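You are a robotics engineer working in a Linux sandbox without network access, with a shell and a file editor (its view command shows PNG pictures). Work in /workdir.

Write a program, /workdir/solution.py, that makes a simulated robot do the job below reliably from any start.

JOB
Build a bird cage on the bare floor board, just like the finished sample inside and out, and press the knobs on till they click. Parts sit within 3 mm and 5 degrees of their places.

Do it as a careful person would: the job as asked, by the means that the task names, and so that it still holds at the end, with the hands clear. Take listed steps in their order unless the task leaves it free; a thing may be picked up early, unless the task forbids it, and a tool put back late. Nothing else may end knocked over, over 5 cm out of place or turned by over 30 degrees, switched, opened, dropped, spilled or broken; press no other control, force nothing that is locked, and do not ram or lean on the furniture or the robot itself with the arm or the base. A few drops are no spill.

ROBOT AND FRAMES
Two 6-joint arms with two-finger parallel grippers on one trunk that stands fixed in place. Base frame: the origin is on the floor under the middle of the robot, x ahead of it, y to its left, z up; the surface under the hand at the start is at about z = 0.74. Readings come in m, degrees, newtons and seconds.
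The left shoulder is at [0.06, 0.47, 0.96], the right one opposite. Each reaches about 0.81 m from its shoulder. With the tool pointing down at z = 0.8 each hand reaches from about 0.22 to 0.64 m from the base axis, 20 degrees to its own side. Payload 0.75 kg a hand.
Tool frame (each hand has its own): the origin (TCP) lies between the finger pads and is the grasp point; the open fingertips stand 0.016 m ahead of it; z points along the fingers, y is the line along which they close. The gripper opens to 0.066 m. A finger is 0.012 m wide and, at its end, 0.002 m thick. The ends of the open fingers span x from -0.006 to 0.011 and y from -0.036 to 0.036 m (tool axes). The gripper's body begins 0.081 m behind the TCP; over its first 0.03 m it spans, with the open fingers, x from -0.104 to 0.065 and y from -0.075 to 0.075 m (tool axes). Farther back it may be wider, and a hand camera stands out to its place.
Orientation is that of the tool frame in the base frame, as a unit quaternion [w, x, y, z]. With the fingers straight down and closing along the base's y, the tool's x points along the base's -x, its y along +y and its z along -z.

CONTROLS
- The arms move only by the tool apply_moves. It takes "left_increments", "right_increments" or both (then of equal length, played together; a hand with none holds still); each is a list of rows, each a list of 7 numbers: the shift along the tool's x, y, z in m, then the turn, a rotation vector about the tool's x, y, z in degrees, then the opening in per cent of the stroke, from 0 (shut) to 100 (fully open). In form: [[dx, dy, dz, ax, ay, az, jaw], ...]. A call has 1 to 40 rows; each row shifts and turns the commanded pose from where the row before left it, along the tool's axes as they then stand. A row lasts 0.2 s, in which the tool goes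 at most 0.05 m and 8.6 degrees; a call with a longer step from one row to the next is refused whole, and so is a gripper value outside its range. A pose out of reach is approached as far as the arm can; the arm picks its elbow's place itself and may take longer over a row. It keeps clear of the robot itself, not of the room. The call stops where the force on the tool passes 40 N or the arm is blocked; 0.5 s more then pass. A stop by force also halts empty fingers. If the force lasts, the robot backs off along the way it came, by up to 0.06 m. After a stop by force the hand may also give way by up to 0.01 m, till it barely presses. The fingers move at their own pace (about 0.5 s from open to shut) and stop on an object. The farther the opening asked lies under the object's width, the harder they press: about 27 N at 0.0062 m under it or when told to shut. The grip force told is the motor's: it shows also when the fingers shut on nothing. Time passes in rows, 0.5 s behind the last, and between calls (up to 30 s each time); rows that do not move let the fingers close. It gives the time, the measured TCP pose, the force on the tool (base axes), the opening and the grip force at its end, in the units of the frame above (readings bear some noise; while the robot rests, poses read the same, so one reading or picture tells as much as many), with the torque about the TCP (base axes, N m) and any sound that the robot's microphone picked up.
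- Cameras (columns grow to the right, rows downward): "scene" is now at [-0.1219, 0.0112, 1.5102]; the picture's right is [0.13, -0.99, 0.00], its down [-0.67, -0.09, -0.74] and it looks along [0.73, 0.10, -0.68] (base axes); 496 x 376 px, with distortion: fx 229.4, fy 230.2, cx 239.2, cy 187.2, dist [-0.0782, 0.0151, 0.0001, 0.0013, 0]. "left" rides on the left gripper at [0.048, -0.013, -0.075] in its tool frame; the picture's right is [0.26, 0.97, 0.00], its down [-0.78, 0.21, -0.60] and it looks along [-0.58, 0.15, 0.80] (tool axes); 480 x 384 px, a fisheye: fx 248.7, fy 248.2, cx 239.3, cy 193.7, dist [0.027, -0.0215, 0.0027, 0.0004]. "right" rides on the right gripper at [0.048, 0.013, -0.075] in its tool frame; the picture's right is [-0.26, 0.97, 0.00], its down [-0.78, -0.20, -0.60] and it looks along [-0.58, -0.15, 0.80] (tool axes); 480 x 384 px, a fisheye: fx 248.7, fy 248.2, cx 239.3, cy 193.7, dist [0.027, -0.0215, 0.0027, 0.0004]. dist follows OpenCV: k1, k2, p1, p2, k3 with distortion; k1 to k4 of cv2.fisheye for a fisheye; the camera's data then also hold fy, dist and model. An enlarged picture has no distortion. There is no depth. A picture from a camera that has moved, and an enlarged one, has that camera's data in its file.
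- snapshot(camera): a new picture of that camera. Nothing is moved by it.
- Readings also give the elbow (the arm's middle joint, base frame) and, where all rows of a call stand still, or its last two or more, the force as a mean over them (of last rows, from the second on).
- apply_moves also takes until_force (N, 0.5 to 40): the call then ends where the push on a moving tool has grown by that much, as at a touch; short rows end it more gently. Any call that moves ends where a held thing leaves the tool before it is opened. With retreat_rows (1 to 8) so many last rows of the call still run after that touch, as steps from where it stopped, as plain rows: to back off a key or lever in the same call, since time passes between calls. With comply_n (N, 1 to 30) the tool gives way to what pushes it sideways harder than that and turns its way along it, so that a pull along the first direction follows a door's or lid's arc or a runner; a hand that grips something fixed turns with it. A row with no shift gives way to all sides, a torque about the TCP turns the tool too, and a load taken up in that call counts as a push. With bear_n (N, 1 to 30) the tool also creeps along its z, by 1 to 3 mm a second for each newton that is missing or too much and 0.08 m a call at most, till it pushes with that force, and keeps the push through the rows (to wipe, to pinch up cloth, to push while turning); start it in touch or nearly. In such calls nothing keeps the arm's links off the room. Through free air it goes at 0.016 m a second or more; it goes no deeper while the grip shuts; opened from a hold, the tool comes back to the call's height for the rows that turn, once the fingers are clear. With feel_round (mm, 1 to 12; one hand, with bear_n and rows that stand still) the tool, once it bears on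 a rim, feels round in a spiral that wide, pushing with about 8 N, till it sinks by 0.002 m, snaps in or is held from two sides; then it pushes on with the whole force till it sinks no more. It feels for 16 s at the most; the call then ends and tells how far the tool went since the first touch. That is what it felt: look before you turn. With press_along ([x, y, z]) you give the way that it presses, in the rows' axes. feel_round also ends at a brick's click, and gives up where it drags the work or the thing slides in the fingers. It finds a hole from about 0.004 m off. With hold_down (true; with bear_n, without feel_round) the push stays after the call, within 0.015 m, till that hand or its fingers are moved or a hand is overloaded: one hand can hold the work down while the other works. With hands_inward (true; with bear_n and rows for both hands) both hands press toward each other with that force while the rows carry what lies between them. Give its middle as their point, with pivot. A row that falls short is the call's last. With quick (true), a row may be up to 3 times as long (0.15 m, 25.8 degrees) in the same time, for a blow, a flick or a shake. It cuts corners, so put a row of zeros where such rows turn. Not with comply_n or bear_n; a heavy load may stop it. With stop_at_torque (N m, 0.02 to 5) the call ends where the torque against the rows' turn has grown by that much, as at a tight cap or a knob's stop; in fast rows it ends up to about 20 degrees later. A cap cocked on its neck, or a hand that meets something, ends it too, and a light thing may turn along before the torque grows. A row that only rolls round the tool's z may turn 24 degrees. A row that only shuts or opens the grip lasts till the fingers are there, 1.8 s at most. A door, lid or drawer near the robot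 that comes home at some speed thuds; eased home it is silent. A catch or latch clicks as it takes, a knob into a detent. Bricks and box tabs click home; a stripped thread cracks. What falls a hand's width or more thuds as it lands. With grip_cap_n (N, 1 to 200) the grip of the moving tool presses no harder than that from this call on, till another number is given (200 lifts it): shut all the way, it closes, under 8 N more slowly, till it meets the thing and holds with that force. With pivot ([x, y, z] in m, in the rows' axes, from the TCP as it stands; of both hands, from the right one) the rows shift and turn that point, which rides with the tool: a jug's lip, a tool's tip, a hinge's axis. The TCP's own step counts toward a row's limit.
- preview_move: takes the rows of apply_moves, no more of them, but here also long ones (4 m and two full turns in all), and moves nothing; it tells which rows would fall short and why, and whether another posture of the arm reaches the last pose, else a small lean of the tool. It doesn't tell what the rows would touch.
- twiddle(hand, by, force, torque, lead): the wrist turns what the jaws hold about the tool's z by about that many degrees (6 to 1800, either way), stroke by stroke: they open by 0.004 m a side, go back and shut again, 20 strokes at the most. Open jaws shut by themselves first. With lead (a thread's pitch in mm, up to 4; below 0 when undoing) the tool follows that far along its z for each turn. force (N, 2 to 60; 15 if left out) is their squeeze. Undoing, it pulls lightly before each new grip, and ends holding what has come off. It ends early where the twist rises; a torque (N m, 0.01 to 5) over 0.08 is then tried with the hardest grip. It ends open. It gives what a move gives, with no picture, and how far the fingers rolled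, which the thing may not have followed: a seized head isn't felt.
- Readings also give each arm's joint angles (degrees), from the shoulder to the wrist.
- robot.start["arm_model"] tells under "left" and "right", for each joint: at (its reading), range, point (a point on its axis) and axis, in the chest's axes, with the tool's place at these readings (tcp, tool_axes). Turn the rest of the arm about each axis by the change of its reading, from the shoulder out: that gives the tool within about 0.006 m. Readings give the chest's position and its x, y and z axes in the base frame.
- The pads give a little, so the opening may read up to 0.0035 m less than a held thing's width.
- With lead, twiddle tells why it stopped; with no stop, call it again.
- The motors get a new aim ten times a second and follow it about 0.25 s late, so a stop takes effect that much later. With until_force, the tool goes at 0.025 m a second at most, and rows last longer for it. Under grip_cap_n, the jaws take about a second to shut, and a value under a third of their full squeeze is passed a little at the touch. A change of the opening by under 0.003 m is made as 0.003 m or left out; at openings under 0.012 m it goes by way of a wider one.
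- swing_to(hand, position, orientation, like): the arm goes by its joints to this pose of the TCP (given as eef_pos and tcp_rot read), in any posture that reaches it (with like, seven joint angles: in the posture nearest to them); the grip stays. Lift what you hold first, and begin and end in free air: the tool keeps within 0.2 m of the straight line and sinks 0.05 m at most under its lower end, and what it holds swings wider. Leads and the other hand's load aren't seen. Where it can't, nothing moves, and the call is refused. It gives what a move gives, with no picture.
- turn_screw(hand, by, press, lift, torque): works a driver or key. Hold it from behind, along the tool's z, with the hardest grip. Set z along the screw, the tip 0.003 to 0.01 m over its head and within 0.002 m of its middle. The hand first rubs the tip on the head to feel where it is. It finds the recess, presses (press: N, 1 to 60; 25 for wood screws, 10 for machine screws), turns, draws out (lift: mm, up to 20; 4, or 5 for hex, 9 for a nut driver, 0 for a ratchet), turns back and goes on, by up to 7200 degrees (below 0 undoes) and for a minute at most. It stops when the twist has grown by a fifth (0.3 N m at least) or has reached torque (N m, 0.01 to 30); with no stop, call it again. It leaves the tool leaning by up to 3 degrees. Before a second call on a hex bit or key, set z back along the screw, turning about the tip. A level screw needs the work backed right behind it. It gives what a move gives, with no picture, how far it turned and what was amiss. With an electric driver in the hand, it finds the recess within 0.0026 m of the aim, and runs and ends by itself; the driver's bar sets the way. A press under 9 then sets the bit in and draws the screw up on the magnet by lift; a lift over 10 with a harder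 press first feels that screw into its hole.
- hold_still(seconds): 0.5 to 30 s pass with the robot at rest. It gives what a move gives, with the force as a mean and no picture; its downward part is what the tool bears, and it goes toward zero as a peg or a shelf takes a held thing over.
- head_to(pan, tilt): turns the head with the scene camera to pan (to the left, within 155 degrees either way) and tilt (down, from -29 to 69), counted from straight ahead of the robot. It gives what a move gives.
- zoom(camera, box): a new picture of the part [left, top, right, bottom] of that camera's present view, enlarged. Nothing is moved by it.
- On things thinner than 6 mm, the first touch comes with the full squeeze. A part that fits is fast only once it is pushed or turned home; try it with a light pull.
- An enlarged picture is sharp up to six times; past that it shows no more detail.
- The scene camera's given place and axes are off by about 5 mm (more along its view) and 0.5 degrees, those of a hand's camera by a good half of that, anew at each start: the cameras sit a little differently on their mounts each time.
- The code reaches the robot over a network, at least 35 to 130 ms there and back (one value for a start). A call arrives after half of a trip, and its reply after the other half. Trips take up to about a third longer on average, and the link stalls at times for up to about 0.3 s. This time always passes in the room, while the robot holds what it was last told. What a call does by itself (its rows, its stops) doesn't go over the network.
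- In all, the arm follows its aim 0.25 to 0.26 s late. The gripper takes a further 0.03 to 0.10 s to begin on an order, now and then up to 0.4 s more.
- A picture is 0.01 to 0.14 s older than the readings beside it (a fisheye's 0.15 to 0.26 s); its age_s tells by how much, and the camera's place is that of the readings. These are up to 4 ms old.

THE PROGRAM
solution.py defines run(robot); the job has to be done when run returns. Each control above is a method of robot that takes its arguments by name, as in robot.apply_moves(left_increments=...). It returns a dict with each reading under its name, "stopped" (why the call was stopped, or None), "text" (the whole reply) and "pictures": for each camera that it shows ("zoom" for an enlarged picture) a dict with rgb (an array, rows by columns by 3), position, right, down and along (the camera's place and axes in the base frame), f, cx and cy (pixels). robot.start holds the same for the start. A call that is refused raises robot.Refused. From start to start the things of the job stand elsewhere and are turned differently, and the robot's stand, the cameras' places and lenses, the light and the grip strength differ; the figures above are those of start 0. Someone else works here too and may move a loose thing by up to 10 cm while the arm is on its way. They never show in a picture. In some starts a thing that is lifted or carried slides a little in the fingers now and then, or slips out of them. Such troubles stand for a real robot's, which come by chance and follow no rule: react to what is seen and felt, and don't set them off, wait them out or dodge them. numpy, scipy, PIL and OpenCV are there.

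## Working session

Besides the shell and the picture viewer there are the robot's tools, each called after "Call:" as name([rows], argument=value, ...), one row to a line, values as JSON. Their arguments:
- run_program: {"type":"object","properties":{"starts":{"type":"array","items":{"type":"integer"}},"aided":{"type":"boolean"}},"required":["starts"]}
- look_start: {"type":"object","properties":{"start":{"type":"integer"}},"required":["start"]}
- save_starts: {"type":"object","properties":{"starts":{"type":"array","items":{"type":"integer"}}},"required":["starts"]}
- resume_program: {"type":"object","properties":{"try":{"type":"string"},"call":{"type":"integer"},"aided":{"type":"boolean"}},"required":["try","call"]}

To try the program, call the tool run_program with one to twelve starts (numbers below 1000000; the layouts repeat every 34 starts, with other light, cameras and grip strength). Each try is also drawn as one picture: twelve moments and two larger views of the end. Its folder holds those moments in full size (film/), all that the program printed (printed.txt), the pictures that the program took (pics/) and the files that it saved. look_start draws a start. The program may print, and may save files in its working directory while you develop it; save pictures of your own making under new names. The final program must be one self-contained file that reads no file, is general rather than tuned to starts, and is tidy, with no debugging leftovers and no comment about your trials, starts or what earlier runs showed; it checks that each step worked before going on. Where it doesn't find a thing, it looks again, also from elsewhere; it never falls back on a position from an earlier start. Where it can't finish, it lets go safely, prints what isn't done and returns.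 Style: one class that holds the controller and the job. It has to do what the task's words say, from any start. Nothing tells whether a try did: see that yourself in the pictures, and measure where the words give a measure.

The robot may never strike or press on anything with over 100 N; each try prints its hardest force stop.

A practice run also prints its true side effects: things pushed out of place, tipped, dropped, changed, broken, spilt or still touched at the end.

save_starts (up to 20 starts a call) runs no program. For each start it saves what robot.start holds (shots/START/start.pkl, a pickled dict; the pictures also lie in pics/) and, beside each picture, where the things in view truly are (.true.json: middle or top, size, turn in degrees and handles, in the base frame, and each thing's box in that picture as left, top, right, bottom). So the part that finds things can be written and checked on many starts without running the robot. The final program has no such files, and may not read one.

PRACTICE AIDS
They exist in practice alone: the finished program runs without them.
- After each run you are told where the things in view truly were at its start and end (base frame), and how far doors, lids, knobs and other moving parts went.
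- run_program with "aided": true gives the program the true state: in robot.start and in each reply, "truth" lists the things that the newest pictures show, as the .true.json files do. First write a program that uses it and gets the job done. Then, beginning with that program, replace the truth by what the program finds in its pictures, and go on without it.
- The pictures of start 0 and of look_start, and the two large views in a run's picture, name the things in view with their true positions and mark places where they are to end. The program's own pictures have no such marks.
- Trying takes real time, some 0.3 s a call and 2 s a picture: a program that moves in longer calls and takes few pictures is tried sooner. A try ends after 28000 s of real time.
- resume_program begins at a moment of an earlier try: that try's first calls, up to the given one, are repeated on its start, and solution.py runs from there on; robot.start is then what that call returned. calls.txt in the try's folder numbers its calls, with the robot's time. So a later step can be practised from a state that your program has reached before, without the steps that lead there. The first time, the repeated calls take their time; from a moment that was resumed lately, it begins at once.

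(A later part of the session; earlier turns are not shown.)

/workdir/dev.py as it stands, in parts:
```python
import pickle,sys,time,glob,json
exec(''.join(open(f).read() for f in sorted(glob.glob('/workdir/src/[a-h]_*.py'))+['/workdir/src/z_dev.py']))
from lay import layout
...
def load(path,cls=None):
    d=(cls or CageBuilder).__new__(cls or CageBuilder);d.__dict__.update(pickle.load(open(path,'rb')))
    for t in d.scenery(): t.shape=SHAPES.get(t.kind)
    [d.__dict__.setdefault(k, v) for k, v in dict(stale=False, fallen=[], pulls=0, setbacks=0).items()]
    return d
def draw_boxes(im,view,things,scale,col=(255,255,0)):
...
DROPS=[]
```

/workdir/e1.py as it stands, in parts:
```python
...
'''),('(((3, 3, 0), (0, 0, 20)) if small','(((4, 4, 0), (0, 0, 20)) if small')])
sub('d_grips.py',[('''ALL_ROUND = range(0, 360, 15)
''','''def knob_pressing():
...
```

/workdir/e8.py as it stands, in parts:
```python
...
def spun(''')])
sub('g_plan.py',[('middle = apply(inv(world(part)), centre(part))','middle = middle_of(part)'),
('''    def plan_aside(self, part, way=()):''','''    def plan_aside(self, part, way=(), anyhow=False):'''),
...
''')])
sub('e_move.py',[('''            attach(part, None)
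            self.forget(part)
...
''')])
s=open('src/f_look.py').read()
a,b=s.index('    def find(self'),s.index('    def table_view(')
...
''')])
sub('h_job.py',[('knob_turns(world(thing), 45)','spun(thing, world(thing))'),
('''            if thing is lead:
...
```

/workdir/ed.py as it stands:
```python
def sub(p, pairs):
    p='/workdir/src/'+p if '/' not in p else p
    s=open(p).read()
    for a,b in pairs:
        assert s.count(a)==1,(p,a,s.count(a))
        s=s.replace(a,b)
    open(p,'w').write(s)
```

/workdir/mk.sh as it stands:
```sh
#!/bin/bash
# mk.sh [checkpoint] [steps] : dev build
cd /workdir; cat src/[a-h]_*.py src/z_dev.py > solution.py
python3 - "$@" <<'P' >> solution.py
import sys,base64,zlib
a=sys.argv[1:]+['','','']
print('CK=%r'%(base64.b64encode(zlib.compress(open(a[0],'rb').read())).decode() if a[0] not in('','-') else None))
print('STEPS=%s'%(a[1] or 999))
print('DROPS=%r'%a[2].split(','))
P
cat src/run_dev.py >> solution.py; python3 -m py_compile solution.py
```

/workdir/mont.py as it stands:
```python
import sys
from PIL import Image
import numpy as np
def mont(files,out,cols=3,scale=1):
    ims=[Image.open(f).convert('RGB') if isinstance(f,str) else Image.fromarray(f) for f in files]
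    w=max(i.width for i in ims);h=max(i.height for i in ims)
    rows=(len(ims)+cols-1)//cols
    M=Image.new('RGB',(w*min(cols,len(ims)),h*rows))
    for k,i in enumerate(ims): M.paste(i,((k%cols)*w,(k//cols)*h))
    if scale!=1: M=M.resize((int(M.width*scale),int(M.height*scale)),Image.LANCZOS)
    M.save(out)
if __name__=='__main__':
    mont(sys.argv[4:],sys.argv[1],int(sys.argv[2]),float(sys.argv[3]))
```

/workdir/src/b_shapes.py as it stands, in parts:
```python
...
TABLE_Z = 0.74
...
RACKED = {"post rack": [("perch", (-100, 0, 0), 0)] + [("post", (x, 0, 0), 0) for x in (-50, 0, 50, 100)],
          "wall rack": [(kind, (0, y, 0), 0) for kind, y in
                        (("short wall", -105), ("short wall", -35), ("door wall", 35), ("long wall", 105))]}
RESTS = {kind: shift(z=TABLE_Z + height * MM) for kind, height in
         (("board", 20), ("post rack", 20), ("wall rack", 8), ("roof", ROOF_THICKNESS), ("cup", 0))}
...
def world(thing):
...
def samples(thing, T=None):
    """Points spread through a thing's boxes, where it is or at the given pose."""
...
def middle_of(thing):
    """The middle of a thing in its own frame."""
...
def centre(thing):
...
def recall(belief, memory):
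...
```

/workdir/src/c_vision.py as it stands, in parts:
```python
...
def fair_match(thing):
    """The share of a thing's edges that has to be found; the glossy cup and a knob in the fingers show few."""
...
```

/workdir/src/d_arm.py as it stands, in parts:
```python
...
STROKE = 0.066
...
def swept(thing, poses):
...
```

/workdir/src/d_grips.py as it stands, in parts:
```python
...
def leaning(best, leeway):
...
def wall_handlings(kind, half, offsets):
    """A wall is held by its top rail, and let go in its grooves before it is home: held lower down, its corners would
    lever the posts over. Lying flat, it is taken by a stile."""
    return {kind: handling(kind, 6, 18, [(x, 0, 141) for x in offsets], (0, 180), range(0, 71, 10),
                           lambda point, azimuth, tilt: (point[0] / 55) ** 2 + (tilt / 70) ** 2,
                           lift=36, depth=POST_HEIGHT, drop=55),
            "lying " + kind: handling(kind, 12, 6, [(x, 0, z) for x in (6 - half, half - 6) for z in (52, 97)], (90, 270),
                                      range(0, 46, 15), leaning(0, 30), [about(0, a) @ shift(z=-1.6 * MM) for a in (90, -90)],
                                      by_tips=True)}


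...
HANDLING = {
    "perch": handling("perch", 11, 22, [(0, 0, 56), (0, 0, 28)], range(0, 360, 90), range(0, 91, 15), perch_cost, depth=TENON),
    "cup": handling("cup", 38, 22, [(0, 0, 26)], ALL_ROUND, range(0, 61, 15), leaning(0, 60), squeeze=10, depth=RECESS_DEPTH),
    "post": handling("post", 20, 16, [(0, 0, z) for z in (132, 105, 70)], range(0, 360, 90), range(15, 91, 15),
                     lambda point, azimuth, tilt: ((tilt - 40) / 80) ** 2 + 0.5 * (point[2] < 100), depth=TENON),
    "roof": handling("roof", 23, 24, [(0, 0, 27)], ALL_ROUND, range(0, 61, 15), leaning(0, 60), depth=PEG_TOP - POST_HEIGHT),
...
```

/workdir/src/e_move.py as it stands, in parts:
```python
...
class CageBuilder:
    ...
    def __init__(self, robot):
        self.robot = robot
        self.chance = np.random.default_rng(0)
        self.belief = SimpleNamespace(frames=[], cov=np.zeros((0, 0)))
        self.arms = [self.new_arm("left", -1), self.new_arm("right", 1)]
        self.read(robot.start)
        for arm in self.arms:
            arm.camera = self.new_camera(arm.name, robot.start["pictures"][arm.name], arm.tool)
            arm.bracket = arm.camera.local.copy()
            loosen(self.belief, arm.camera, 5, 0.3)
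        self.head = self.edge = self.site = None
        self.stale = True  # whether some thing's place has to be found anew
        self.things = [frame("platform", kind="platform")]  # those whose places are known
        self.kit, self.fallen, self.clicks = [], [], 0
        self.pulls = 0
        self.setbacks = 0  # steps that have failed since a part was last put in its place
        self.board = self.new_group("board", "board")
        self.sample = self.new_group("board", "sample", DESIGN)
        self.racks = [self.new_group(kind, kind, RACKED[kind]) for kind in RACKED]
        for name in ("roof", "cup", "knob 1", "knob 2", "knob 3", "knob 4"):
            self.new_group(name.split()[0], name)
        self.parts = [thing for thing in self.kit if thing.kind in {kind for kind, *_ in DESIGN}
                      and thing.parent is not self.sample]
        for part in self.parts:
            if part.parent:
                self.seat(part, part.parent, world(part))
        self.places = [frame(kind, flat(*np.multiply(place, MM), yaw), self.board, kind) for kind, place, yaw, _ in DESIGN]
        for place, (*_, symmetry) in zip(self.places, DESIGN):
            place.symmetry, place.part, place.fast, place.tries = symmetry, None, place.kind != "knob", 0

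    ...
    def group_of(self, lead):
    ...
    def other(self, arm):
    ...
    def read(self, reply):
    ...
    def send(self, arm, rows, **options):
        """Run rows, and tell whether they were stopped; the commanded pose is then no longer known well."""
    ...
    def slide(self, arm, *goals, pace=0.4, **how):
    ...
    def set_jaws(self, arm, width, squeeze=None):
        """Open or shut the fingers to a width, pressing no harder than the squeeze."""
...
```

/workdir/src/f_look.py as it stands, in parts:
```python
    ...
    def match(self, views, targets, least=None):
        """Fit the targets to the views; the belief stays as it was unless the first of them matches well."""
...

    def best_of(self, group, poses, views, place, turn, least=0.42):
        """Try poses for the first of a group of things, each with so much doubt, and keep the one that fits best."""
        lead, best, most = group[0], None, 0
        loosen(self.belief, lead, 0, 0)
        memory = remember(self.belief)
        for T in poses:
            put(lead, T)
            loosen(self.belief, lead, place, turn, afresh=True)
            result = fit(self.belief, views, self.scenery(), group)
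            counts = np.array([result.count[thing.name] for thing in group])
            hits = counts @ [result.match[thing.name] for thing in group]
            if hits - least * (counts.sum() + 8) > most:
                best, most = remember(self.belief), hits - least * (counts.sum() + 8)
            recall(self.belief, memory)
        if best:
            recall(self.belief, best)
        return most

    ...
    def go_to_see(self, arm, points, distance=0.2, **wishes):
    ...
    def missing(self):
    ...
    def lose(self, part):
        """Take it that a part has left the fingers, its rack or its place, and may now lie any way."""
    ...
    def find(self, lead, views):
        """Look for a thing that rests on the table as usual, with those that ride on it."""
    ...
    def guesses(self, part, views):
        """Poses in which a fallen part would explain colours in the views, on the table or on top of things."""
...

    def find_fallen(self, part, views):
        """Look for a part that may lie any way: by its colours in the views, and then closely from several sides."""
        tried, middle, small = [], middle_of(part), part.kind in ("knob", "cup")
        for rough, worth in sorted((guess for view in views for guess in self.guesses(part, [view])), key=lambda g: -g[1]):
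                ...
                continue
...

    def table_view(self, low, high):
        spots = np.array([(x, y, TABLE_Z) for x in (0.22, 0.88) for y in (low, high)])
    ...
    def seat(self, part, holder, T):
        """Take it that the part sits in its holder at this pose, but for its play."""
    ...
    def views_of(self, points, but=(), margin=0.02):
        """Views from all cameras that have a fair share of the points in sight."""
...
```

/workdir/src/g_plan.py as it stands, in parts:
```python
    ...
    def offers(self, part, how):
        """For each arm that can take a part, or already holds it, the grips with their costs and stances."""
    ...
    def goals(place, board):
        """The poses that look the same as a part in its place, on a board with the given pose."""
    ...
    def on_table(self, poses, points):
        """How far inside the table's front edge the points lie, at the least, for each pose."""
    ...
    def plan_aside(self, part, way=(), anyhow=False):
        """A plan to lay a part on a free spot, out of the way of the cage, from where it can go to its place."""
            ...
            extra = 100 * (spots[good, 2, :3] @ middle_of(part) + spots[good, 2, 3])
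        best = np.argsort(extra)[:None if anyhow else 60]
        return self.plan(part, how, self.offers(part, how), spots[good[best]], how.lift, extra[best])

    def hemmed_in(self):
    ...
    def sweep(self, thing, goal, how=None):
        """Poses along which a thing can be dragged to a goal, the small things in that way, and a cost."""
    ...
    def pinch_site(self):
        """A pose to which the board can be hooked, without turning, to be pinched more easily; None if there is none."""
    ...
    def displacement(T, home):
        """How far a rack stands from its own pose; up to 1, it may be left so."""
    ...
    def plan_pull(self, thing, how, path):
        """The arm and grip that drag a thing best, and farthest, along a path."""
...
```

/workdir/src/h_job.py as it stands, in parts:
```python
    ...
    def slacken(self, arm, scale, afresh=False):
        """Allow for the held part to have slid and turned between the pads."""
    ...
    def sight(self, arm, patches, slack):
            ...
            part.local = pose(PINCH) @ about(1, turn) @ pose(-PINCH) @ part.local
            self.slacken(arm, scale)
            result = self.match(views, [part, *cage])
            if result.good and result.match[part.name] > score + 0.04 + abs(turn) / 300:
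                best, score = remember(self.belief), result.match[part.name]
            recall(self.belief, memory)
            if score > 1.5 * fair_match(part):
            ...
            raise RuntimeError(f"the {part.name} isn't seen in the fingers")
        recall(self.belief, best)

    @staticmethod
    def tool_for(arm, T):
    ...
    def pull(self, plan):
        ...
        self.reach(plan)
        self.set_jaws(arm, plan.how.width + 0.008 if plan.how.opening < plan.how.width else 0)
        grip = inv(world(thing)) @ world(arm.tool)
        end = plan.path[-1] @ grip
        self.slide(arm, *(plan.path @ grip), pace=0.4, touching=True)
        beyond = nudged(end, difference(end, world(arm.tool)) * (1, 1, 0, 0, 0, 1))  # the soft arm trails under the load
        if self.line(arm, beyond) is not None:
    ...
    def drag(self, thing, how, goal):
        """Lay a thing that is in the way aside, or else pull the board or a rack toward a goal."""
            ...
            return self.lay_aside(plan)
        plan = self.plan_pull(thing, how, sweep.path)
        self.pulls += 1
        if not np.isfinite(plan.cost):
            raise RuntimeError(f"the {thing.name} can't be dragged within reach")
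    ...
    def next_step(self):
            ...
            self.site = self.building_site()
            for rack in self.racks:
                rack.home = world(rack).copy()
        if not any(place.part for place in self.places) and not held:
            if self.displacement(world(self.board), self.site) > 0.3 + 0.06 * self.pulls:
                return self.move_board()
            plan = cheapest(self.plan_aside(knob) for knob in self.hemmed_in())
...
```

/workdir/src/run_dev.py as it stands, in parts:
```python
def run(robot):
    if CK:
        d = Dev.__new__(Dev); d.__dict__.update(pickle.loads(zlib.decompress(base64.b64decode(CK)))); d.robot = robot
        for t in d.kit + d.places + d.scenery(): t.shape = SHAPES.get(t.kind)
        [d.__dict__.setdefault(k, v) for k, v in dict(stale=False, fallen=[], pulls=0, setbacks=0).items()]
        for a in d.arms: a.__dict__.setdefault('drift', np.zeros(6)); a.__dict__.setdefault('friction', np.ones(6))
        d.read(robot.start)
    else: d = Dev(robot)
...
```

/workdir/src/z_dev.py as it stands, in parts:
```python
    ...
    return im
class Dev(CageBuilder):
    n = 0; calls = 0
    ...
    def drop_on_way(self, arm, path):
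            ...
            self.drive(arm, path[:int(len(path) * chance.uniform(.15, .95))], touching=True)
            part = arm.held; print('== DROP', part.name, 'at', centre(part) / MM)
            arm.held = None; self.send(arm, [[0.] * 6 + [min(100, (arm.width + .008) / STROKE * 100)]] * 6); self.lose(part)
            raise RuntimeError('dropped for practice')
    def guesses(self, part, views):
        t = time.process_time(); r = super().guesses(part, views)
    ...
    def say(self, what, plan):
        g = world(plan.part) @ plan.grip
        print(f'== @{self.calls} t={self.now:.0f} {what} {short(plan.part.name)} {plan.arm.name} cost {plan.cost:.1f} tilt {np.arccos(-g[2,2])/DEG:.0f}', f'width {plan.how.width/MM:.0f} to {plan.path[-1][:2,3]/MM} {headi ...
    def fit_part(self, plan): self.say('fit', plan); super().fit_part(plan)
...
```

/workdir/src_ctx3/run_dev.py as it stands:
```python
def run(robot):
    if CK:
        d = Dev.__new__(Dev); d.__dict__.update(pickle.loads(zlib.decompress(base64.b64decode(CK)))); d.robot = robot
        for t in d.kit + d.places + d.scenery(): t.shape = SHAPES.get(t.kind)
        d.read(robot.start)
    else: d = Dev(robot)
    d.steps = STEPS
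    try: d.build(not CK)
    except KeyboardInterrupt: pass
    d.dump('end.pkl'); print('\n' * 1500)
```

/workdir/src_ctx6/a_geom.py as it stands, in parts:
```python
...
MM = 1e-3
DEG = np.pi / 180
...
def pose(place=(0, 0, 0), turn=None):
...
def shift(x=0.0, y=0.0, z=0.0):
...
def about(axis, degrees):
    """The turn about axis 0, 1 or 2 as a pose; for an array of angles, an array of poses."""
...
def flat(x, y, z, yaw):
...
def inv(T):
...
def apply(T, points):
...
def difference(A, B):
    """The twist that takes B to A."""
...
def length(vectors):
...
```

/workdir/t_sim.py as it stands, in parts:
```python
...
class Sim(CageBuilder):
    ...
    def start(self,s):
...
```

```bash
cd /workdir && grep -B9 -A9 "has slid" runs/024_start58/printed.txt | cut -c1-190 | head -40; echo; grep -B5 "the cup isn't" runs/024_start62/printed.txt | cut -c1-190; echo;  grep -B7 "the fingers missed\|rack has moved" runs/024_start60/printed.txt | cut -c1-190
```

```text
  [141@645] best_of scene+left knob 3 n=8 worth 36.00 at [488.96 529.42 750.5 ] 101 0.5s
   jaws @647 0 -> 19.5
  [142@654] match scene+left+right BAD knob 3:0.10/279 board:0.00/0 perch 1/postR:0.00/0 all 0.64 strain 6.1 moved [0. 0. 0.] [0. 0. 0.] 0.4s
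  [143@654] match scene+left+right BAD knob 3:0.11/322 board:0.00/0 perch 1/postR:0.00/0 all 0.63 strain 6.1 moved [0. 0. 0.] [0. 0. 0.] 0.4s
  [144@654] match scene+left+right BAD knob 3:0.05/310 board:0.00/0 perch 1/postR:0.00/0 all 0.62 strain 6.1 moved [0. 0. 0.] [0. 0. 0.] 0.4s
  [145@654] match scene+left+right ok knob 3:0.35/341 board:0.00/0 perch 1/postR:0.00/0 all 0.68 strain 6.4 moved [ 0.12  1.99 -5.25] [-3.84  1.25  0.27] 0.4s
  [146@654] match scene+left+right BAD knob 3:0.21/226 board:0.00/0 perch 1/postR:0.00/0 all 0.69 strain 6.3 moved [0. 0. 0.] [0. 0. 0.] 0.4s
  [147@654] match scene+left+right BAD knob 3:0.24/370 board:0.00/0 perch 1/postR:0.00/0 all 0.64 strain 6.1 moved [0. 0. 0.] [0. 0. 0.] 0.4s
  [148@654] match scene+left+right BAD knob 3:0.16/282 board:0.00/0 perch 1/postR:0.00/0 all 0.65 strain 6.2 moved [0. 0. 0.] [0. 0. 0.] 0.4s
the knob 3 has slid in the fingers
== @658 t=960 fit knob 3 left cost 1.1 tilt 70 to [308.46 121.32 918.  ]
  [149@663] match left+right ok knob 3:0.34/257 board:0.00/0 perch 1/postR:0.00/0 all 0.63 strain 2.4 moved [ 0.47  0.04 -0.66] [-0.29 -1.71 -0.37] 0.3s
  [150@663] match left+right ok knob 3:0.40/279 board:0.00/0 perch 1/postR:0.00/0 all 0.65 strain 2.5 moved [ 0.78 -0.67 -0.63] [-2.14 -2.67 -1.24] 0.3s
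  [151@663] match left+right ok knob 3:0.38/288 board:0.00/0 perch 1/postR:0.00/0 all 0.64 strain 2.0 moved [ 0.85 -0.76 -0.65] [-2.6  -2.96 -1.26] 0.3s
  [152@663] match left+right ok knob 3:0.29/306 board:0.00/0 perch 1/postR:0.00/0 all 0.61 strain 1.9 moved [1.88 0.15 0.27] [ 0.48 -2.66  0.24] 0.3s
  [153@663] match left+right ok knob 3:0.71/221 board:0.00/0 perch 1/postR:0.00/0 all 0.74 strain 1.8 moved [-1.28  0.19 -2.32] [0.2  1.18 0.07] 0.3s
the knob 3 has slid in the fingers
== @667 t=989 fit knob 3 left cost 0.9 tilt 86 to [308.23 121.65 918.  ]
  [154@671] match left+right ok knob 3:0.82/183 board:0.00/0 perch 1/postR:0.00/0 all 0.72 strain 1.8 moved [-0.1   0.06 -0.34] [ 0.12 -0.1   0.22] 0.3s
  [155@674] match left+right ok knob 3:0.79/190 board:0.00/0 perch 1/postR:0.00/0 all 0.61 strain 2.6 moved [-0.12  0.06  0.08] [0.   0.08 0.04] 0.2s
  [156@678] match left+right ok knob 3:0.74/183 board:0.00/0 perch 1/postR:0.00/0 all 0.66 strain 2.2 moved [ 0.19  0.14 -0.02] [ 0.07  0.01 -0.05] 0.3s
   plug off -7.1 [0.4  0.22 8.83] [-0.05 -0.31  0.23] tool [ 0.42  0.43 -0.2 ]
  [157@683] match left+right ok knob 3:0.77/244 board:0.00/0 perch 1/postR:0.83/32 all 0.70 strain 5.1 moved [0.03 0.15 2.14] [ 0.01 -0.3  -0.05] 0.3s
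== @686 press knob 3
  [158@691] match scene+left ok knob 3:0.93/134 board:0.93/181 perch 1/postR:0.63/234 all 0.79 strain 5.7 moved [ 0.36 -0.03 -0.06] [0.11 0.18 0.  ] 0.5s
  TEXT 695 heard: snap

  [45@124] match left+right ok cup:0.54/462 board:0.81/226 all 0.62 strain 2.2 moved [-0.08  0.   -0.15] [ 0.03 -0.02  0.04] 0.1s
  [46@128] match left+right ok cup:0.58/441 board:0.85/275 all 0.68 strain 1.4 moved [-0.04  0.03 -0.17] [-0.37  0.16  0.01] 0.1s
   plug off -6.8 [0.28 0.18 5.06] [ 0.45  0.03 -0.06] tool [-0.22  0.2   0.06]
  [47@134] match scene+left+right BAD cup:0.23/515 board:0.92/675 all 0.62 strain 1.5 moved [0. 0. 0.] [0. 0. 0.] 0.2s
  [48@134] match scene+left+right ok board:0.92/679 all 0.91 strain 1.0 moved [-0.06  0.05  0.  ] [ 0.   -0.    0.08] 0.1s
the cup isn't where it was

  [170@717] best_of scene post 5/postR n=1 worth 18.00 at [504.68 106.05 840.49] -104 0.0s
  [171@718] best_of scene post 2/postR n=1 worth 28.35 at [373.93 142.92 840.51] 73 0.0s
  [172@719] best_of scene post 3/postR n=1 worth 17.60 at [315.36 -65.6  840.49] 164 0.0s
   leans [-0.42 -0.77  0.01 -0.06  0.41 -0.25  0.05  0.59]
== @719 t=1084 pass long wall 4/wallR left cost 5.5 tilt 38 to [ 335.36  -19.98 1087.1 ]
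  [173@723] match scene+left ok long wall 4/wallR:0.84/648 all 0.83 strain 1.4 moved [ 0.43  0.54 -0.58] [ 0.27 -0.14  0.18] 0.1s
   jaws @728 0 -> 0.0
the fingers missed the long wall 4 of the wall rack
--
  [177@738] best_of scene post 2/postR n=1 worth 26.38 at [373.89 142.92 840.51] 73 0.0s
  [178@739] best_of scene post 3/postR n=1 worth 20.56 at [315.34 -65.6  840.49] 164 0.0s
   leans [-0.46 -0.76 -0.01 -0.01  0.39 -0.23  0.03  0.6 ]
== @739 t=1106 pass long wall 4/wallR left cost 4.7 tilt 38 to [ 456.79   72.04 1122.13]
  [179@743] match scene+left ok long wall 4/wallR:0.79/665 all 0.78 strain 2.4 moved [-0.26  2.17 -0.34] [ 0.03 -0.06  0.8 ] 0.1s
   jaws @748 0 -> 10.8
  [180@756] match scene+left+right ok long wall 4/wallR:0.70/1054 board:0.72/47 perch 1/postR:0.72/15 all 0.70 strain 3.9 moved [-0.38 -1.84  0.12] [ 0.95 -1.82  3.21] 0.3s
the long wall 4 of the wall rack has moved
```

```bash
cd /workdir && python3 mont.py m.png 1 0.6 runs/024_start58/v141.jpg runs/024_start58/v142.jpg runs/024_start58/v154.jpg
```

```text
(no output)
```

View /workdir/m.png

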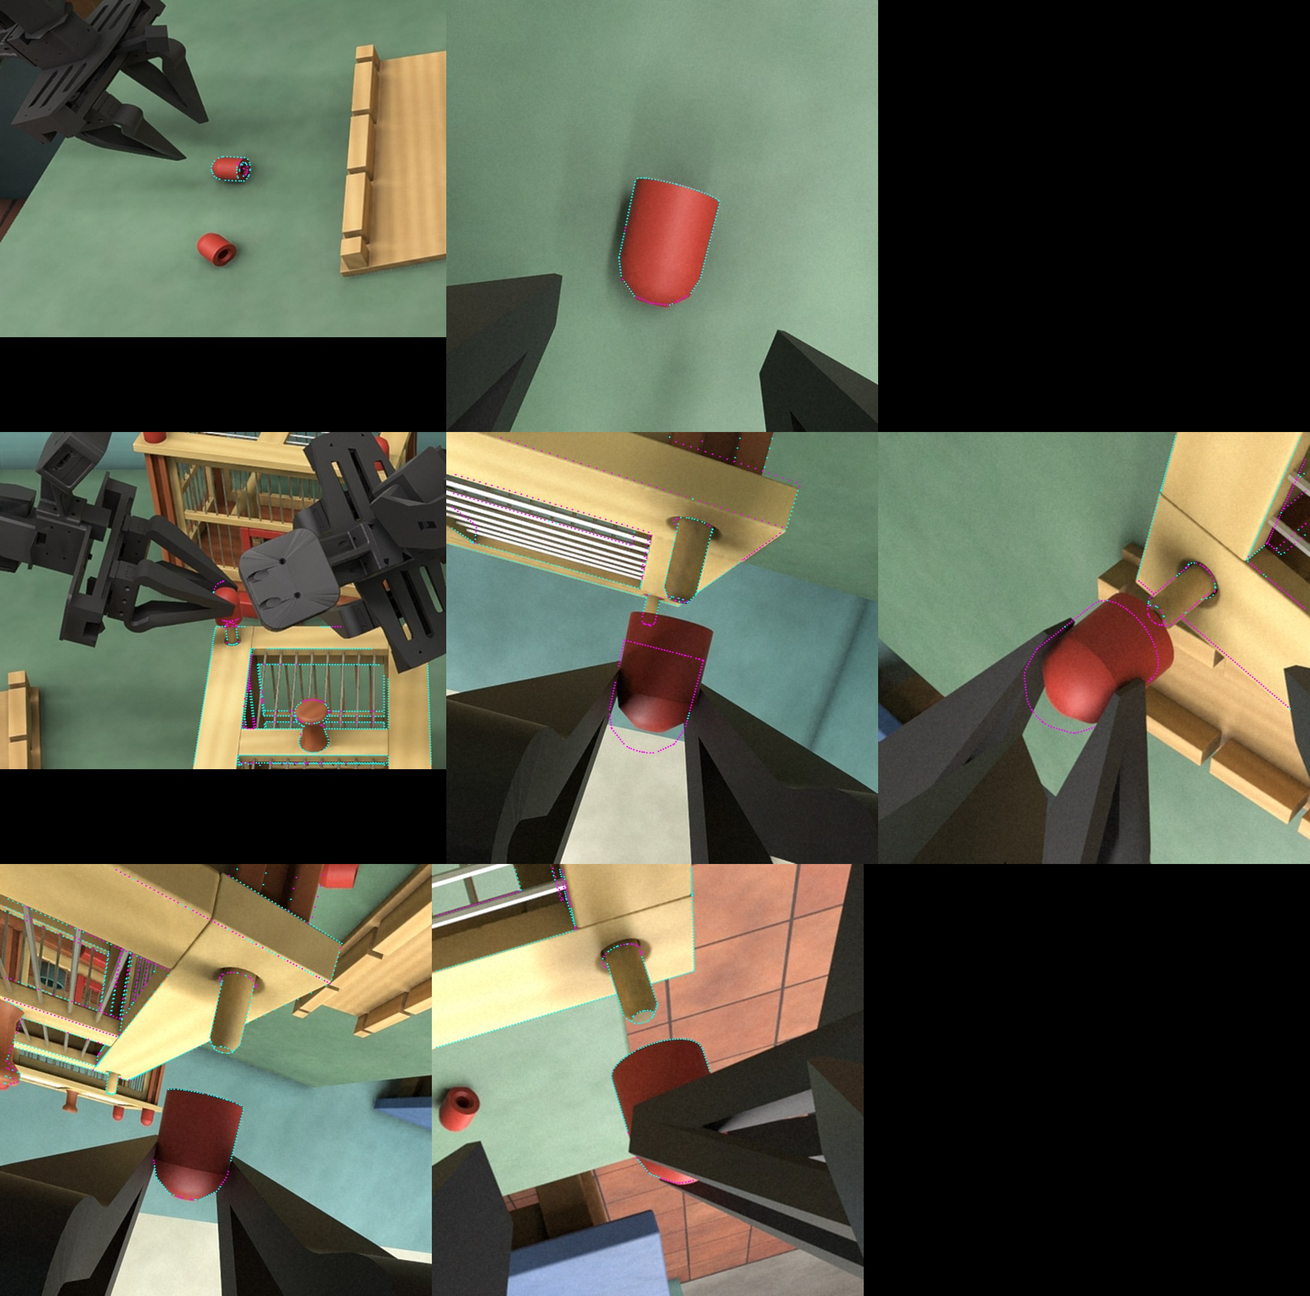

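```bash
cd /workdir && python3 - <<'E'
from ed import sub
sub('h_job.py',[
('''            self.slacken(arm, scale)
            result = self.match(views, [part, *cage])
''','''            self.slacken(arm, scale)
            if scale > slack:
                self.match(views, [part])
            result = self.match(views, [part, *cage])
'''),
('''        self.set_jaws(arm, plan.how.width + 0.008 if plan.how.opening < plan.how.width else 0)
        grip = inv(world(thing)) @ world(arm.tool)
        end = plan.path[-1] @ grip
        self.slide(arm, *(plan.path @ grip), pace=0.4, touching=True)
''','''        hooked = plan.how.opening < plan.how.width
        self.set_jaws(arm, plan.how.width + 0.008 if hooked else 0)
        grip = inv(world(thing)) @ world(arm.tool)
        tools = shift(z=-0.009 * hooked) @ plan.path @ grip  # a hook has to bear down, or it rides out of the recess
        end = tools[-1]
        self.slide(arm, shift(z=-0.009 * hooked) @ world(arm.tool), *tools, pace=0.4, touching=True)
'''),
('''        plan = self.plan_pull(thing, how, sweep.path)
        self.pulls += 1
''','''        # What stays in the way gets shoved along, so it must not come near the table's edge.
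        safe = np.cumprod(self.on_table(sweep.path, samples(thing, np.eye(4))) > 0.08) if sweep.in_way else 1
        plan = self.plan_pull(thing, how, sweep.path[:None if np.all(safe) else max(safe.sum(), 2)])
        self.pulls += 1
'''),
('''        for rack in self.racks:
            if len(self.group_of(rack)) == 1 and self.displacement(world(rack), rack.home) > 1.2 and not held:
                return self.drag(rack, HANDLING[rack.kind], rack.home)
''','''        for rack in self.racks:
            emptied = all(part.parent is self.board for part in self.parts if part.rack is rack)
            if emptied and rack.kind in HANDLING and self.displacement(world(rack), rack.home) > 1.2 and not held:
                return self.drag(rack, HANDLING[rack.kind], rack.home)
'''),
])
sub('g_plan.py',[
('''        best = np.argsort(extra)[:None if anyhow else 60]
        return self.plan(part, how, self.offers(part, how), spots[good[best]], how.lift, extra[best])
''','''        return self.plan(part, how, self.offers(part, how), spots[good], how.lift, extra)
''')])
sub('e_move.py',[
('''        for part in self.parts:
            if part.parent:
''','''        for part in self.parts:
            part.rack, part.racked = part.parent, part.local.copy()
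            if part.parent:
''')])
sub('d_grips.py',[
('''range(0, 46, 15), leaning(0, 30), [about(0, a) @ shift(z=-1.6 * MM) for a in (90, -90)],
                                      by_tips=True)}''','''range(0, 46, 15), lambda point, azimuth, tilt: 8 + (tilt / 30) ** 2,
                                      [about(0, a) @ shift(z=-1.6 * MM) for a in (90, -90)], by_tips=True)}'''),
("lever the posts over. Lying flat, it is taken by a stile.","lever the posts over. Lying flat, it has to be taken by a stile, which is a weak grip.")])
s=open('src/f_look.py').read()
a=s.index('    def find_fallen('); b=s.index('    def table_view(')
s=s[:a]+'''    def seats_near(self, part):
        """The seats, in its rack or on the board, that a part is near to: their poses and places, the nearest first."""
        seats = [(T, place) for place in self.places if place.kind == part.kind and not place.part
                 for T in self.goals(place, world(self.board))]
        seats += [(world(part.rack) @ part.racked, None)] if part.rack in self.things else []
        offs = [difference(T, world(part)) * (1, 1, 0.3, 0.03, 0.03, 0.03) for T, _ in seats]
        return [seats[k] for k in np.argsort([length(off) for off in offs]) if length(offs[k]) < 0.04]

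    def find_fallen(self, part, views):
        """Look closely for a part that may lie any way: where it was last, and where the views show its colours."""
        last, middle, small = world(part).copy(), middle_of(part), part.kind in ("knob", "cup")
        seats = [T for T, _ in self.seats_near(part)[:1]]
        under = seats or [shift(z=TABLE_Z - samples(part)[:, 2].min()) @ last]
        leads = [(T, 0.7) for T in under] + [guess for view in views for guess in self.guesses(part, [view])]
        leads = [(T, worth - 0.6 * length((T - last)[:2, 3])) for T, worth in leads]
        tried = []
        for rough, worth in sorted(leads, key=lambda lead: -lead[1]):
            if worth < 0.1 or len(tried) > 2 or any(length(apply(rough, middle) - spot) < 0.06 for spot in tried):
                continue
            tried.append(apply(rough, middle))
            points = samples(part, rough)
            for arm in self.arms:
                if not arm.held and self.go_to_see(arm, points, 0.2 if small else 0.25, but=[self.board]):
                    break
            close = self.views_of(points, self.things, 0.1)[::-1]
            poses = [T for k in range(len(close)) for T, _ in self.guesses(part, close[k:] + close[:k])[:2 if small else 4]]
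            if small:
                stands = [np.eye(4), about(1, 180), *(about(2, np.arange(0, 360, 45)) @ about(1, 90))]
                poses = [pose(apply(T, middle)) @ stand @ pose(-middle) for T in poses for stand in stands]
            poses += [T @ shift(z=z) @ about(axis, angle) for T in seats for z, axis, angle in PERCHED]
            self.things.append(part)
            if self.best_of([part], poses, close, 4, 15 if small else 4, fair_match(part) + 0.1, 25):
                self.fallen = [other for other in self.fallen if other is not part]
                return self.count_in(part)
            self.things.remove(part)
        return None

    def count_in(self, part):
        """Take a part that is found sitting in its rack or in a free place as seated there."""
        for T, place in self.seats_near(part)[:1]:
            off = np.abs(difference(T, world(part)))
            if off[:3].max() < 0.003 and off[3:5].max() < 5 * DEG and off[5] < 16 * DEG:
                self.seat(part, self.board if place else part.rack, T)
                if place:
                    place.part = part

    def look_for_missing(self, views, whole=()):
        for lead in self.missing():
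            if lead not in self.fallen and lead.kind in RESTS:
                self.find(lead, views if lead.kind in ("knob", "cup") else [*whole, *views])
        for part in self.missing():
            if part in self.parts and self.site is not None and self.board in self.things:
                self.find_fallen(part, views)

'''+s[b:]
s=s.replace('''    def best_of(self, group, poses, views, place, turn, least=0.42):
        """Try poses for the first of a group of things, each with so much doubt, and keep the one that fits best."""
        lead, best, most = group[0], None, 0
''','''    def best_of(self, group, poses, views, place, turn, least=0.42, lead_by=0):
        """Try poses for the first of a group of things, each with so much doubt, and keep the one that fits best.

        It has to have so many more marks on edges than the least share of them; else the belief stays as it was.
        """
        lead, best, most = group[0], None, lead_by
''').replace('''            recall(self.belief, best)
        return most
''','''            recall(self.belief, best)
        return most if best else 0
''')
open('src/f_look.py','w').write(s)
E
grep -n "RESTS =\|RACKED =\|PLAY =" -A5 src/b_shapes.py | cut -c1-170 | head -40; grep -n "def loosen" -A22 src/b_shapes.py; grep -n '"wall rack"' -A6 src/b_shapes.py | cut -c1-170 | head -24
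```

```text
118:RACKED = {"post rack": [("perch", (-100, 0, 0), 0)] + [("post", (x, 0, 0), 0) for x in (-50, 0, 50, 100)],
119-          "wall rack": [(kind, (0, y, 0), 0) for kind, y in
120-                        (("short wall", -105), ("short wall", -35), ("door wall", 35), ("long wall", 105))]}
121:RESTS = {kind: shift(z=TABLE_Z + height * MM) for kind, height in
122-         (("board", 20), ("post rack", 20), ("wall rack", 8), ("roof", ROOF_THICKNESS), ("cup", 0))}
123-RESTS["knob"] = shift(-KNOB_LENGTH / 2 * MM, 0, TABLE_Z + KNOB_RADIUS * MM) @ about(1, 90)
124-# How far each part may sit from its nominal pose in its holder, along and about its own axes (mm, degrees).
125:PLAY = {"post": ((0.3, 0.3, 0.1), (0.3, 0.3, 2)), "perch": ((0.3, 0.3, 0.1), (0.3, 0.3, 2)),
126-        "wall": ((0.6, 0.6, 0.1), (0.4, 0.1, 0.5)), "cup": ((0.8, 0.8, 0.1), 0), "knob": (0.6, 0.5),
127-        "roof": ((0.8, 0.8, 0.2), (0.1, 0.1, 0.5))}
128-FEET = np.array([(x, y, 0) for x, y in SOCKETS]) * MM  # what of the board has to stay over the table
129-WORK_AREA = np.array([(0.2, -0.72), (1.0, 0.72)])
130-
157:def loosen(belief, thing, place, turn, axes=np.eye(4), afresh=False, pivot=None):
158-    """Add to the doubt about a frame's pose on its parent, or begin it afresh.
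159-
160-    It is given in mm along the axes, and in degrees about them at the pivot or else at the frame's origin.
161-    """
162-    if thing.slot is None:
163-        thing.slot = slice(len(belief.cov), len(belief.cov) + 6)
164-        belief.frames.append(thing)
165-        belief.cov = np.pad(belief.cov, (0, 6))
166-    if afresh:
167-        belief.cov[thing.slot] = belief.cov[:, thing.slot] = 0
168-    own = np.kron(np.eye(2), world(thing)[:3, :3].T @ axes[:3, :3])
169-    if pivot is not None:
170-        own[:3, 3:] = np.cross(apply(inv(world(thing)), pivot), own[3:, 3:].T).T
171-    root = own * np.r_[np.ones(3) * place * MM, np.ones(3) * turn * DEG]
172-    belief.cov[thing.slot, thing.slot] += root @ root.T
173-
174-
175-def leverage(belief, thing, point=np.zeros(3)):
176-    """How the belief's entries shift and turn a point that rides on the thing."""
177-    out = np.zeros((6, len(belief.cov)))
178-    while thing is not None:
179-        if thing.slot is not None:
101:            "wall rack": shape(wall_rack, rack_base + [block(xs, 125, (0, 22)) for xs in rails]),
102-            "platform": shape([block((-300, 200), 650, (0, 835))]),
103-            "upper arm": shape([block((-30, 30), 52, (-25, 325)), block((30, 90), 45, (275, 325))]),
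104-            "forearm": shape([block(28, 52, (-25, 200))]), "wrist": shape([block(28, 42, (0, 115))]),
105-            "knuckle": shape([block(30, 36, (-20, 30))]), "hand": shape(hand),
106-            "finger 1": finger_shape(1), "finger -1": finger_shape(-1)}
107-
--
119:          "wall rack": [(kind, (0, y, 0), 0) for kind, y in
120-                        (("short wall", -105), ("short wall", -35), ("door wall", 35), ("long wall", 105))]}
121-RESTS = {kind: shift(z=TABLE_Z + height * MM) for kind, height in
122:         (("board", 20), ("post rack", 20), ("wall rack", 8), ("roof", ROOF_THICKNESS), ("cup", 0))}
123-RESTS["knob"] = shift(-KNOB_LENGTH / 2 * MM, 0, TABLE_Z + KNOB_RADIUS * MM) @ about(1, 90)
124-# How far each part may sit from its nominal pose in its holder, along and about its own axes (mm, degrees).
125-PLAY = {"post": ((0.3, 0.3, 0.1), (0.3, 0.3, 2)), "perch": ((0.3, 0.3, 0.1), (0.3, 0.3, 2)),
126-        "wall": ((0.6, 0.6, 0.1), (0.4, 0.1, 0.5)), "cup": ((0.8, 0.8, 0.1), 0), "knob": (0.6, 0.5),
127-        "roof": ((0.8, 0.8, 0.2), (0.1, 0.1, 0.5))}
128-FEET = np.array([(x, y, 0) for x, y in SOCKETS]) * MM  # what of the board has to stay over the table
```

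```bash
cd /workdir && python3 - <<'E'
from ed import sub
sub('f_look.py',[
('''        leads = [(T, 0.7) for T in under] + [guess for view in views for guess in self.guesses(part, [view])]
''','''        leads = [(T, 0.7) for T in under if T[0, 3] > self.edge(T[1, 3])]
        leads += [guess for view in views for guess in self.guesses(part, [view])]
'''),
("about(axis, angle) for T in seats for z, axis, angle in PERCHED]","about(0, angle) for T in seats for z in (0, 0.007, 0.014) for angle in (0, -7, 7)]")])
sub('z_dev.py',[
('''            part = arm.held; print('== DROP', part.name, 'at', centre(part) / MM)
            arm.held = None; self.send(arm, [[0.] * 6 + [min(100, (arm.width + .008) / STROKE * 100)]] * 6); self.lose(part)
            raise RuntimeError('dropped for practice')
''','''            self.drop(arm)
    def drop(self, arm):
        part = arm.held; print('== DROP', part.name, 'at', centre(part) / MM)
        arm.held = None; self.send(arm, [[0.] * 6 + [min(100, (arm.width + .008) / STROKE * 100)]] * 6); self.send(arm, [[0.] * 6 + [arm.jaw]] * 3); self.lose(part)
        raise RuntimeError('dropped for practice')
    def take(self, plan):
        fresh = plan.arm.held is None and self.other(plan.arm).held is None
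        super().take(plan); kind = plan.part.kind.split()[-1] + '^'
        if fresh and kind in DROPS and kind not in self.dropped: self.dropped += (kind,); self.drop(plan.arm)
'''),
("np.arccos(-g[2,2])","np.arccos(np.clip(-g[2,2],-1,1))"),
("        for a in d.arms: a.__dict__","        [p.__dict__.update(rack=next((r for r in d.racks if r.name in p.name), None), racked=(lambda r: r and flat(*np.multiply(RACKED[r.kind][int(p.name.split(' of ')[0][-1]) - 1][1], MM), 0))(next((r for r in d.racks if r.name in p.name), None))) for p in d.parts if not hasattr(p, 'rack')]\n        for a in d.arms: a.__dict__")])
E
cat > t_a.py <<'E'
from dev import *
d=load('runs/024_start59/ck067.pkl')
n=d.pinch_site(); print(n[:2,3])
s=d.sweep(d.board,n,HANDLING['hooked board']); print([k.name for k in s.in_way], s.cost)
for k in s.in_way:
    t=time.process_time();p=d.plan_aside(k,swept(d.board,s.path)); print(k.name,p.cost,p.goal[:2,3] if p.cost<99 else '',time.process_time()-t)
E
python3 t_a.py; grep -n "def load" -A5 t_sim.py; cat t_sim.py | head -70
```

```text
[0.44 0.14]
['knob 2', 'knob 3'] 4.182867321564054
knob 2 4.459303170953268 [0.38 0.41] 0.758295146
knob 3 4.106828608157491 [0.39 0.36] 0.6509443590000004
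"kinematic stand-in for the robot: tests planning on all layouts"
from dev import *
import multiprocessing as mp, traceback, contextlib
EDGE={s:0.25 for s in range(34)}
class Sim(CageBuilder):
    rows=0
    def start(self,s):
        T=truth_things(s)
        for lead in [t for t in self.kit if t.parent is None]:
            n=lead.name
            if n=='sample': put(lead,flat(.82,world(T['board'])[1,3]+.03,.76,-102))
            else: put(lead,world(T[f'knob{int(n[-1])-1}' if n.startswith('knob') else n]))
        self.things+=self.kit
        st=self.robot.start['pictures']['scene'];self.head=self.new_camera('scene',st)
        self.edge=np.poly1d([0,json.load(open('edges.json'))[str(s)]])
        for a in self.arms: self.set(a,self.parking(a));a.adrift=False;a.visited=[0]*4
    def set(self,a,j):
        a.joints=np.array(j,float)
        for seat,link,axis,angle in zip(a.seats,LINKS,JOINT_AXES,a.joints): seat.local=link@about(axis,angle)
    def drive(self,a,path,force=None,touching=False):
        self.clicks+=bool(np.any(force));self.rows+=len(path)+3;self.set(a,path[-1]);return False
    def swing(self,a,j): self.set(a,j)
    def set_jaws(self,a,width,squeeze=None):
        self.rows+=6;a.jaw=100*width/STROKE;a.width=width if width>0 else self.expect
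        for f,side in zip(a.fingers,(1,-1)): f.local=shift(0,side*a.width/2)
    def reach(self,plan): self.expect=plan.how.width;super().reach(plan)
    def review(self): pass
    def look_round(self): pass
    def lose(self,p): pass
    def forget(self,k):
        B=boxes_of([t for t in self.things if t is not k and t.kind in('board','wall rack')]);T=world(k)
        c=np.array([shift(x,y)@T for x in np.arange(-.2,.2,.004) for y in np.arange(-.2,.2,.004)])
        c=c[(self.room(k,c,B)>0)&(c[:,0,3]>self.edge(0)+.01)];put(k,c[length(c[:,:3,3]-T[:3,3]).argmin()]);self.log.append('shoved')
    def search(self): pass
    def gather(self): pass
    def views_of(self,*a,**k): return []
    def best_of(self,*a,**k): return 1
    def leaning_post(self):
        for a in self.arms: self.park(a)
    def confirm(self,*a,**k): pass
    def sight(self,*a,**k): pass
    last={'left_force':0,'right_force':0}
    def inspect(self,*a,**k): pass
    def take(self,plan):
        self.log.append(f'{short(plan.part.name).split("/")[0].replace(" wall","").replace(" ","")}{plan.arm.name[0].upper()}{plan.cost:.1f}');super().take(plan)
    def lay_aside(self,plan): self.log.append('>');super().lay_aside(plan)
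    def hand_over(self,plan): self.log.append('~');super().hand_over(plan)
    def pull(self,plan): self.log.append(f'{"P" if plan.how.opening>plan.how.width else "H"}{plan.part.kind[0]}{plan.arm.name[0].upper()}{plan.cost:.1f}');super().pull(plan)
    def go_to_see(self,*a,**k):
        r=super().go_to_see(*a,**k)
        if not r: self.log.append('noview')
        return r
    def recover(self,*a,**k):
        self.fails+=1
        if self.fails>7: raise KeyboardInterrupt
        super().recover(*a,**k)
def study(s):
    d=offline(s,Sim);d.start(s);d.log=[];d.chance=np.random.default_rng(int(__import__('os').environ.get('SEED',0)));d.fails=0;t=time.time();out=io.StringIO()
    try:
        with contextlib.redirect_stdout(out): d.build()
    except KeyboardInterrupt: pass
    except Exception: d.log.append(traceback.format_exc())
    B=world(d.board);d.robot=None;pickle.dump(d.__dict__,open(f'v/sim{s}.pkl','wb'))
    tr=[l for l in out.getvalue().splitlines() if not l.startswith(' ')]
    return f'{s:2d} {sum(p.part is not None for p in d.places)} ({B[0,3]:.2f},{B[1,3]:.2f},{heading(B[:,0]):.0f}) {time.time()-t:.0f}s '+' '.join(d.log).replace('knob','k').replace('post','p').replace('short','s').replace('noview','nv')[:330]+' | '+'; '.join(dict.fromkeys(tr))
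if __name__=='__main__':
    S=[int(a) for a in sys.argv[1:]] or range(34)
    with mp.Pool(2) as p:
        for l in p.imap(study,S): print(l,flush=True)Traceback (most recent call last):
  File "<stdin>", line 8, in <module>
  File "/workdir/ed.py", line 5, in sub
    assert s.count(a)==1,(p,a,s.count(a))
           ^^^^^^^^^^^^^
AssertionError: ('/workdir/src/z_dev.py', '        for a in d.arms: a.__dict__', 0)
```

```bash
cd /workdir && python3 - <<'E'
from ed import sub
sub('z_dev.py',[
('''            part = arm.held; print('== DROP', part.name, 'at', centre(part) / MM)
            arm.held = None; self.send(arm, [[0.] * 6 + [min(100, (arm.width + .008) / STROKE * 100)]] * 6); self.lose(part)
            raise RuntimeError('dropped for practice')
''','''            self.drop(arm)
    def drop(self, arm):
        part = arm.held; print('== DROP', part.name, 'at', centre(part) / MM)
        arm.held = None; self.send(arm, [[0.] * 6 + [min(100, (arm.width + .008) / STROKE * 100)]] * 6); self.send(arm, [[0.] * 6 + [arm.jaw]] * 3); self.lose(part)
        raise RuntimeError('dropped for practice')
    def take(self, plan):
        fresh = plan.arm.held is None and self.other(plan.arm).held is None
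        super().take(plan); kind = plan.part.kind.split()[-1] + '^'
        if fresh and kind in DROPS and kind not in self.dropped: self.dropped += (kind,); self.drop(plan.arm)
'''),
("np.arccos(-g[2,2])","np.arccos(np.clip(-g[2,2],-1,1))"),
("class Dev(CageBuilder):","""def upgrade(d):
    for p in d.parts:
        if not hasattr(p, 'rack'):
            p.rack = next((r for r in d.racks if r.name in p.name), None)
            p.racked = p.rack and flat(*np.multiply(RACKED[p.rack.kind][int(p.name.split(' of ')[0][-1]) - 1][1], MM), 0)
class Dev(CageBuilder):""")])
sub('run_dev.py',[("        d.read(robot.start)","        upgrade(d); d.read(robot.start)")])
s=open('dev.py').read().replace("setbacks=0).items()]\n    return d","setbacks=0).items()]\n    upgrade(d);return d");open('dev.py','w').write(s)
E
grep -c "lead_by" src/f_look.py; grep -n "PERCHED" src/*.py; grep -n "def flat" -A4 src/a_geom.py; timeout 560 python3 t_sim.py 25 10 4 20 9 2 | cut -c1-330
```

```text
2
57:def flat(x, y, z, yaw):
58-    return shift(x, y, z) @ about(2, yaw)
59-
60-
61-def inv(T):
25 15 (0.44,0.13,-94) 40s > cupL1.3 > k1L3.8 > k2L4.1 HbL6.5 > k3L5.2 > k3L4.5 cupL1.2 perch1L3.0 p2L1.4 p5R0.5 p4R0.2 ~ p3R1.7 p3L0.0 p3L0.0 nv s1L0.0 door3L0.1 s2L0.8 long4L0.9 roofR2.9 k1L2.4 k3L2.5 k4R2.5 k2L2.5 | The cage is built.
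10 15 (0.50,0.07,-40) 87s HbL3.5 PbR7.9 PbR15.7 HbL1.6 PbR14.7 HbL1.8 HbL2.6 cupR4.4 p2L2.9 nv perch1R1.2 p4R0.6 p5R3.9 p3R0.1 s1L0.2 door3L0.4 ~ s2L3.2 s2R0.0 s2R1.0 PwL0.0 long4L0.7 > roofR3.2 roofR1.4 k2R2.7 k3R2.8 k1L3.3 k4L4.2 | the board can't be dragged within reach; The cage is built.
 4 15 (0.42,0.08,0) 43s HbL6.3 PbL3.7 > k3L1.8 cupR3.2 p2L0.4 p3R0.5 p4R0.6 perch1R0.4 p5R0.1 s2L0.1 s1L1.0 door3L1.2 PwL0.0 long4L0.5 PwL0.0 roofR1.0 k1L2.4 k3L2.5 k2L2.8 > k4L4.0 k4L3.8 | The cage is built.
20 15 (0.44,-0.00,-30) 46s > k4L2.6 HbR1.8 PbR2.5 > k2L3.7 cupL2.7 p2R0.4 p3R0.2 p5R0.4 perch1R0.1 p4R0.1 s2L0.3 door3L1.0 ~ s1L2.8 s1R0.0 s1R0.4 PwL0.0 long4L1.1 roofR0.5 k2L2.6 k1L2.8 k3L2.9 k4L3.6 | The cage is built.
 9 15 (0.44,0.02,15) 47s HbL2.4 > k3L2.9 PbL1.6 cupR3.7 p2L2.4 perch1R0.1 p4R0.2 p5R0.2 p3R0.4 s2L0.2 s1L1.0 ~ door3L6.8 door3R0.0 door3R0.2 PwL0.0 long4L0.5 PwL0.0 roofR0.3 k1L2.4 k4L2.5 k3L2.6 ~ k2L6.2 k2R0.0 k2R0.8 | The cage is built.
 2 15 (0.44,-0.08,-90) 42s > cupR0.7 > k3L3.8 PbR0.9 cupR1.2 p2R0.6 p4R0.3 p3R0.1 nv perch1R0.1 p5R0.1 s2L0.7 door3L1.2 ~ s1L3.0 s1R0.0 s1R0.4 PwL0.0 long4L3.1 roofR1.3 k3L2.5 k1L2.7 > k2L4.4 k2L2.7 ~ k4L7.1 k4R0.0 k4R0.6 | The cage is built.
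```

```bash
cd /workdir && python3 - <<'E'
from ed import sub
sub('run_dev.py',[("def run(robot):\n","""def run(robot):
    if DROPS[0].isdigit():
        r = np.random.default_rng(int(np.sum(robot.start['pictures']['scene']['rgb'])))
        DROPS[:] = r.choice([k + m for k in ('post', 'post', 'perch', 'wall', 'wall', 'cup', 'knob', 'roof') for m in ('', '^')], int(DROPS[0]), replace=False).tolist(); print('DROPS', DROPS)
""")])
E
./mk.sh - 999 2
```

```text
(no output)
```

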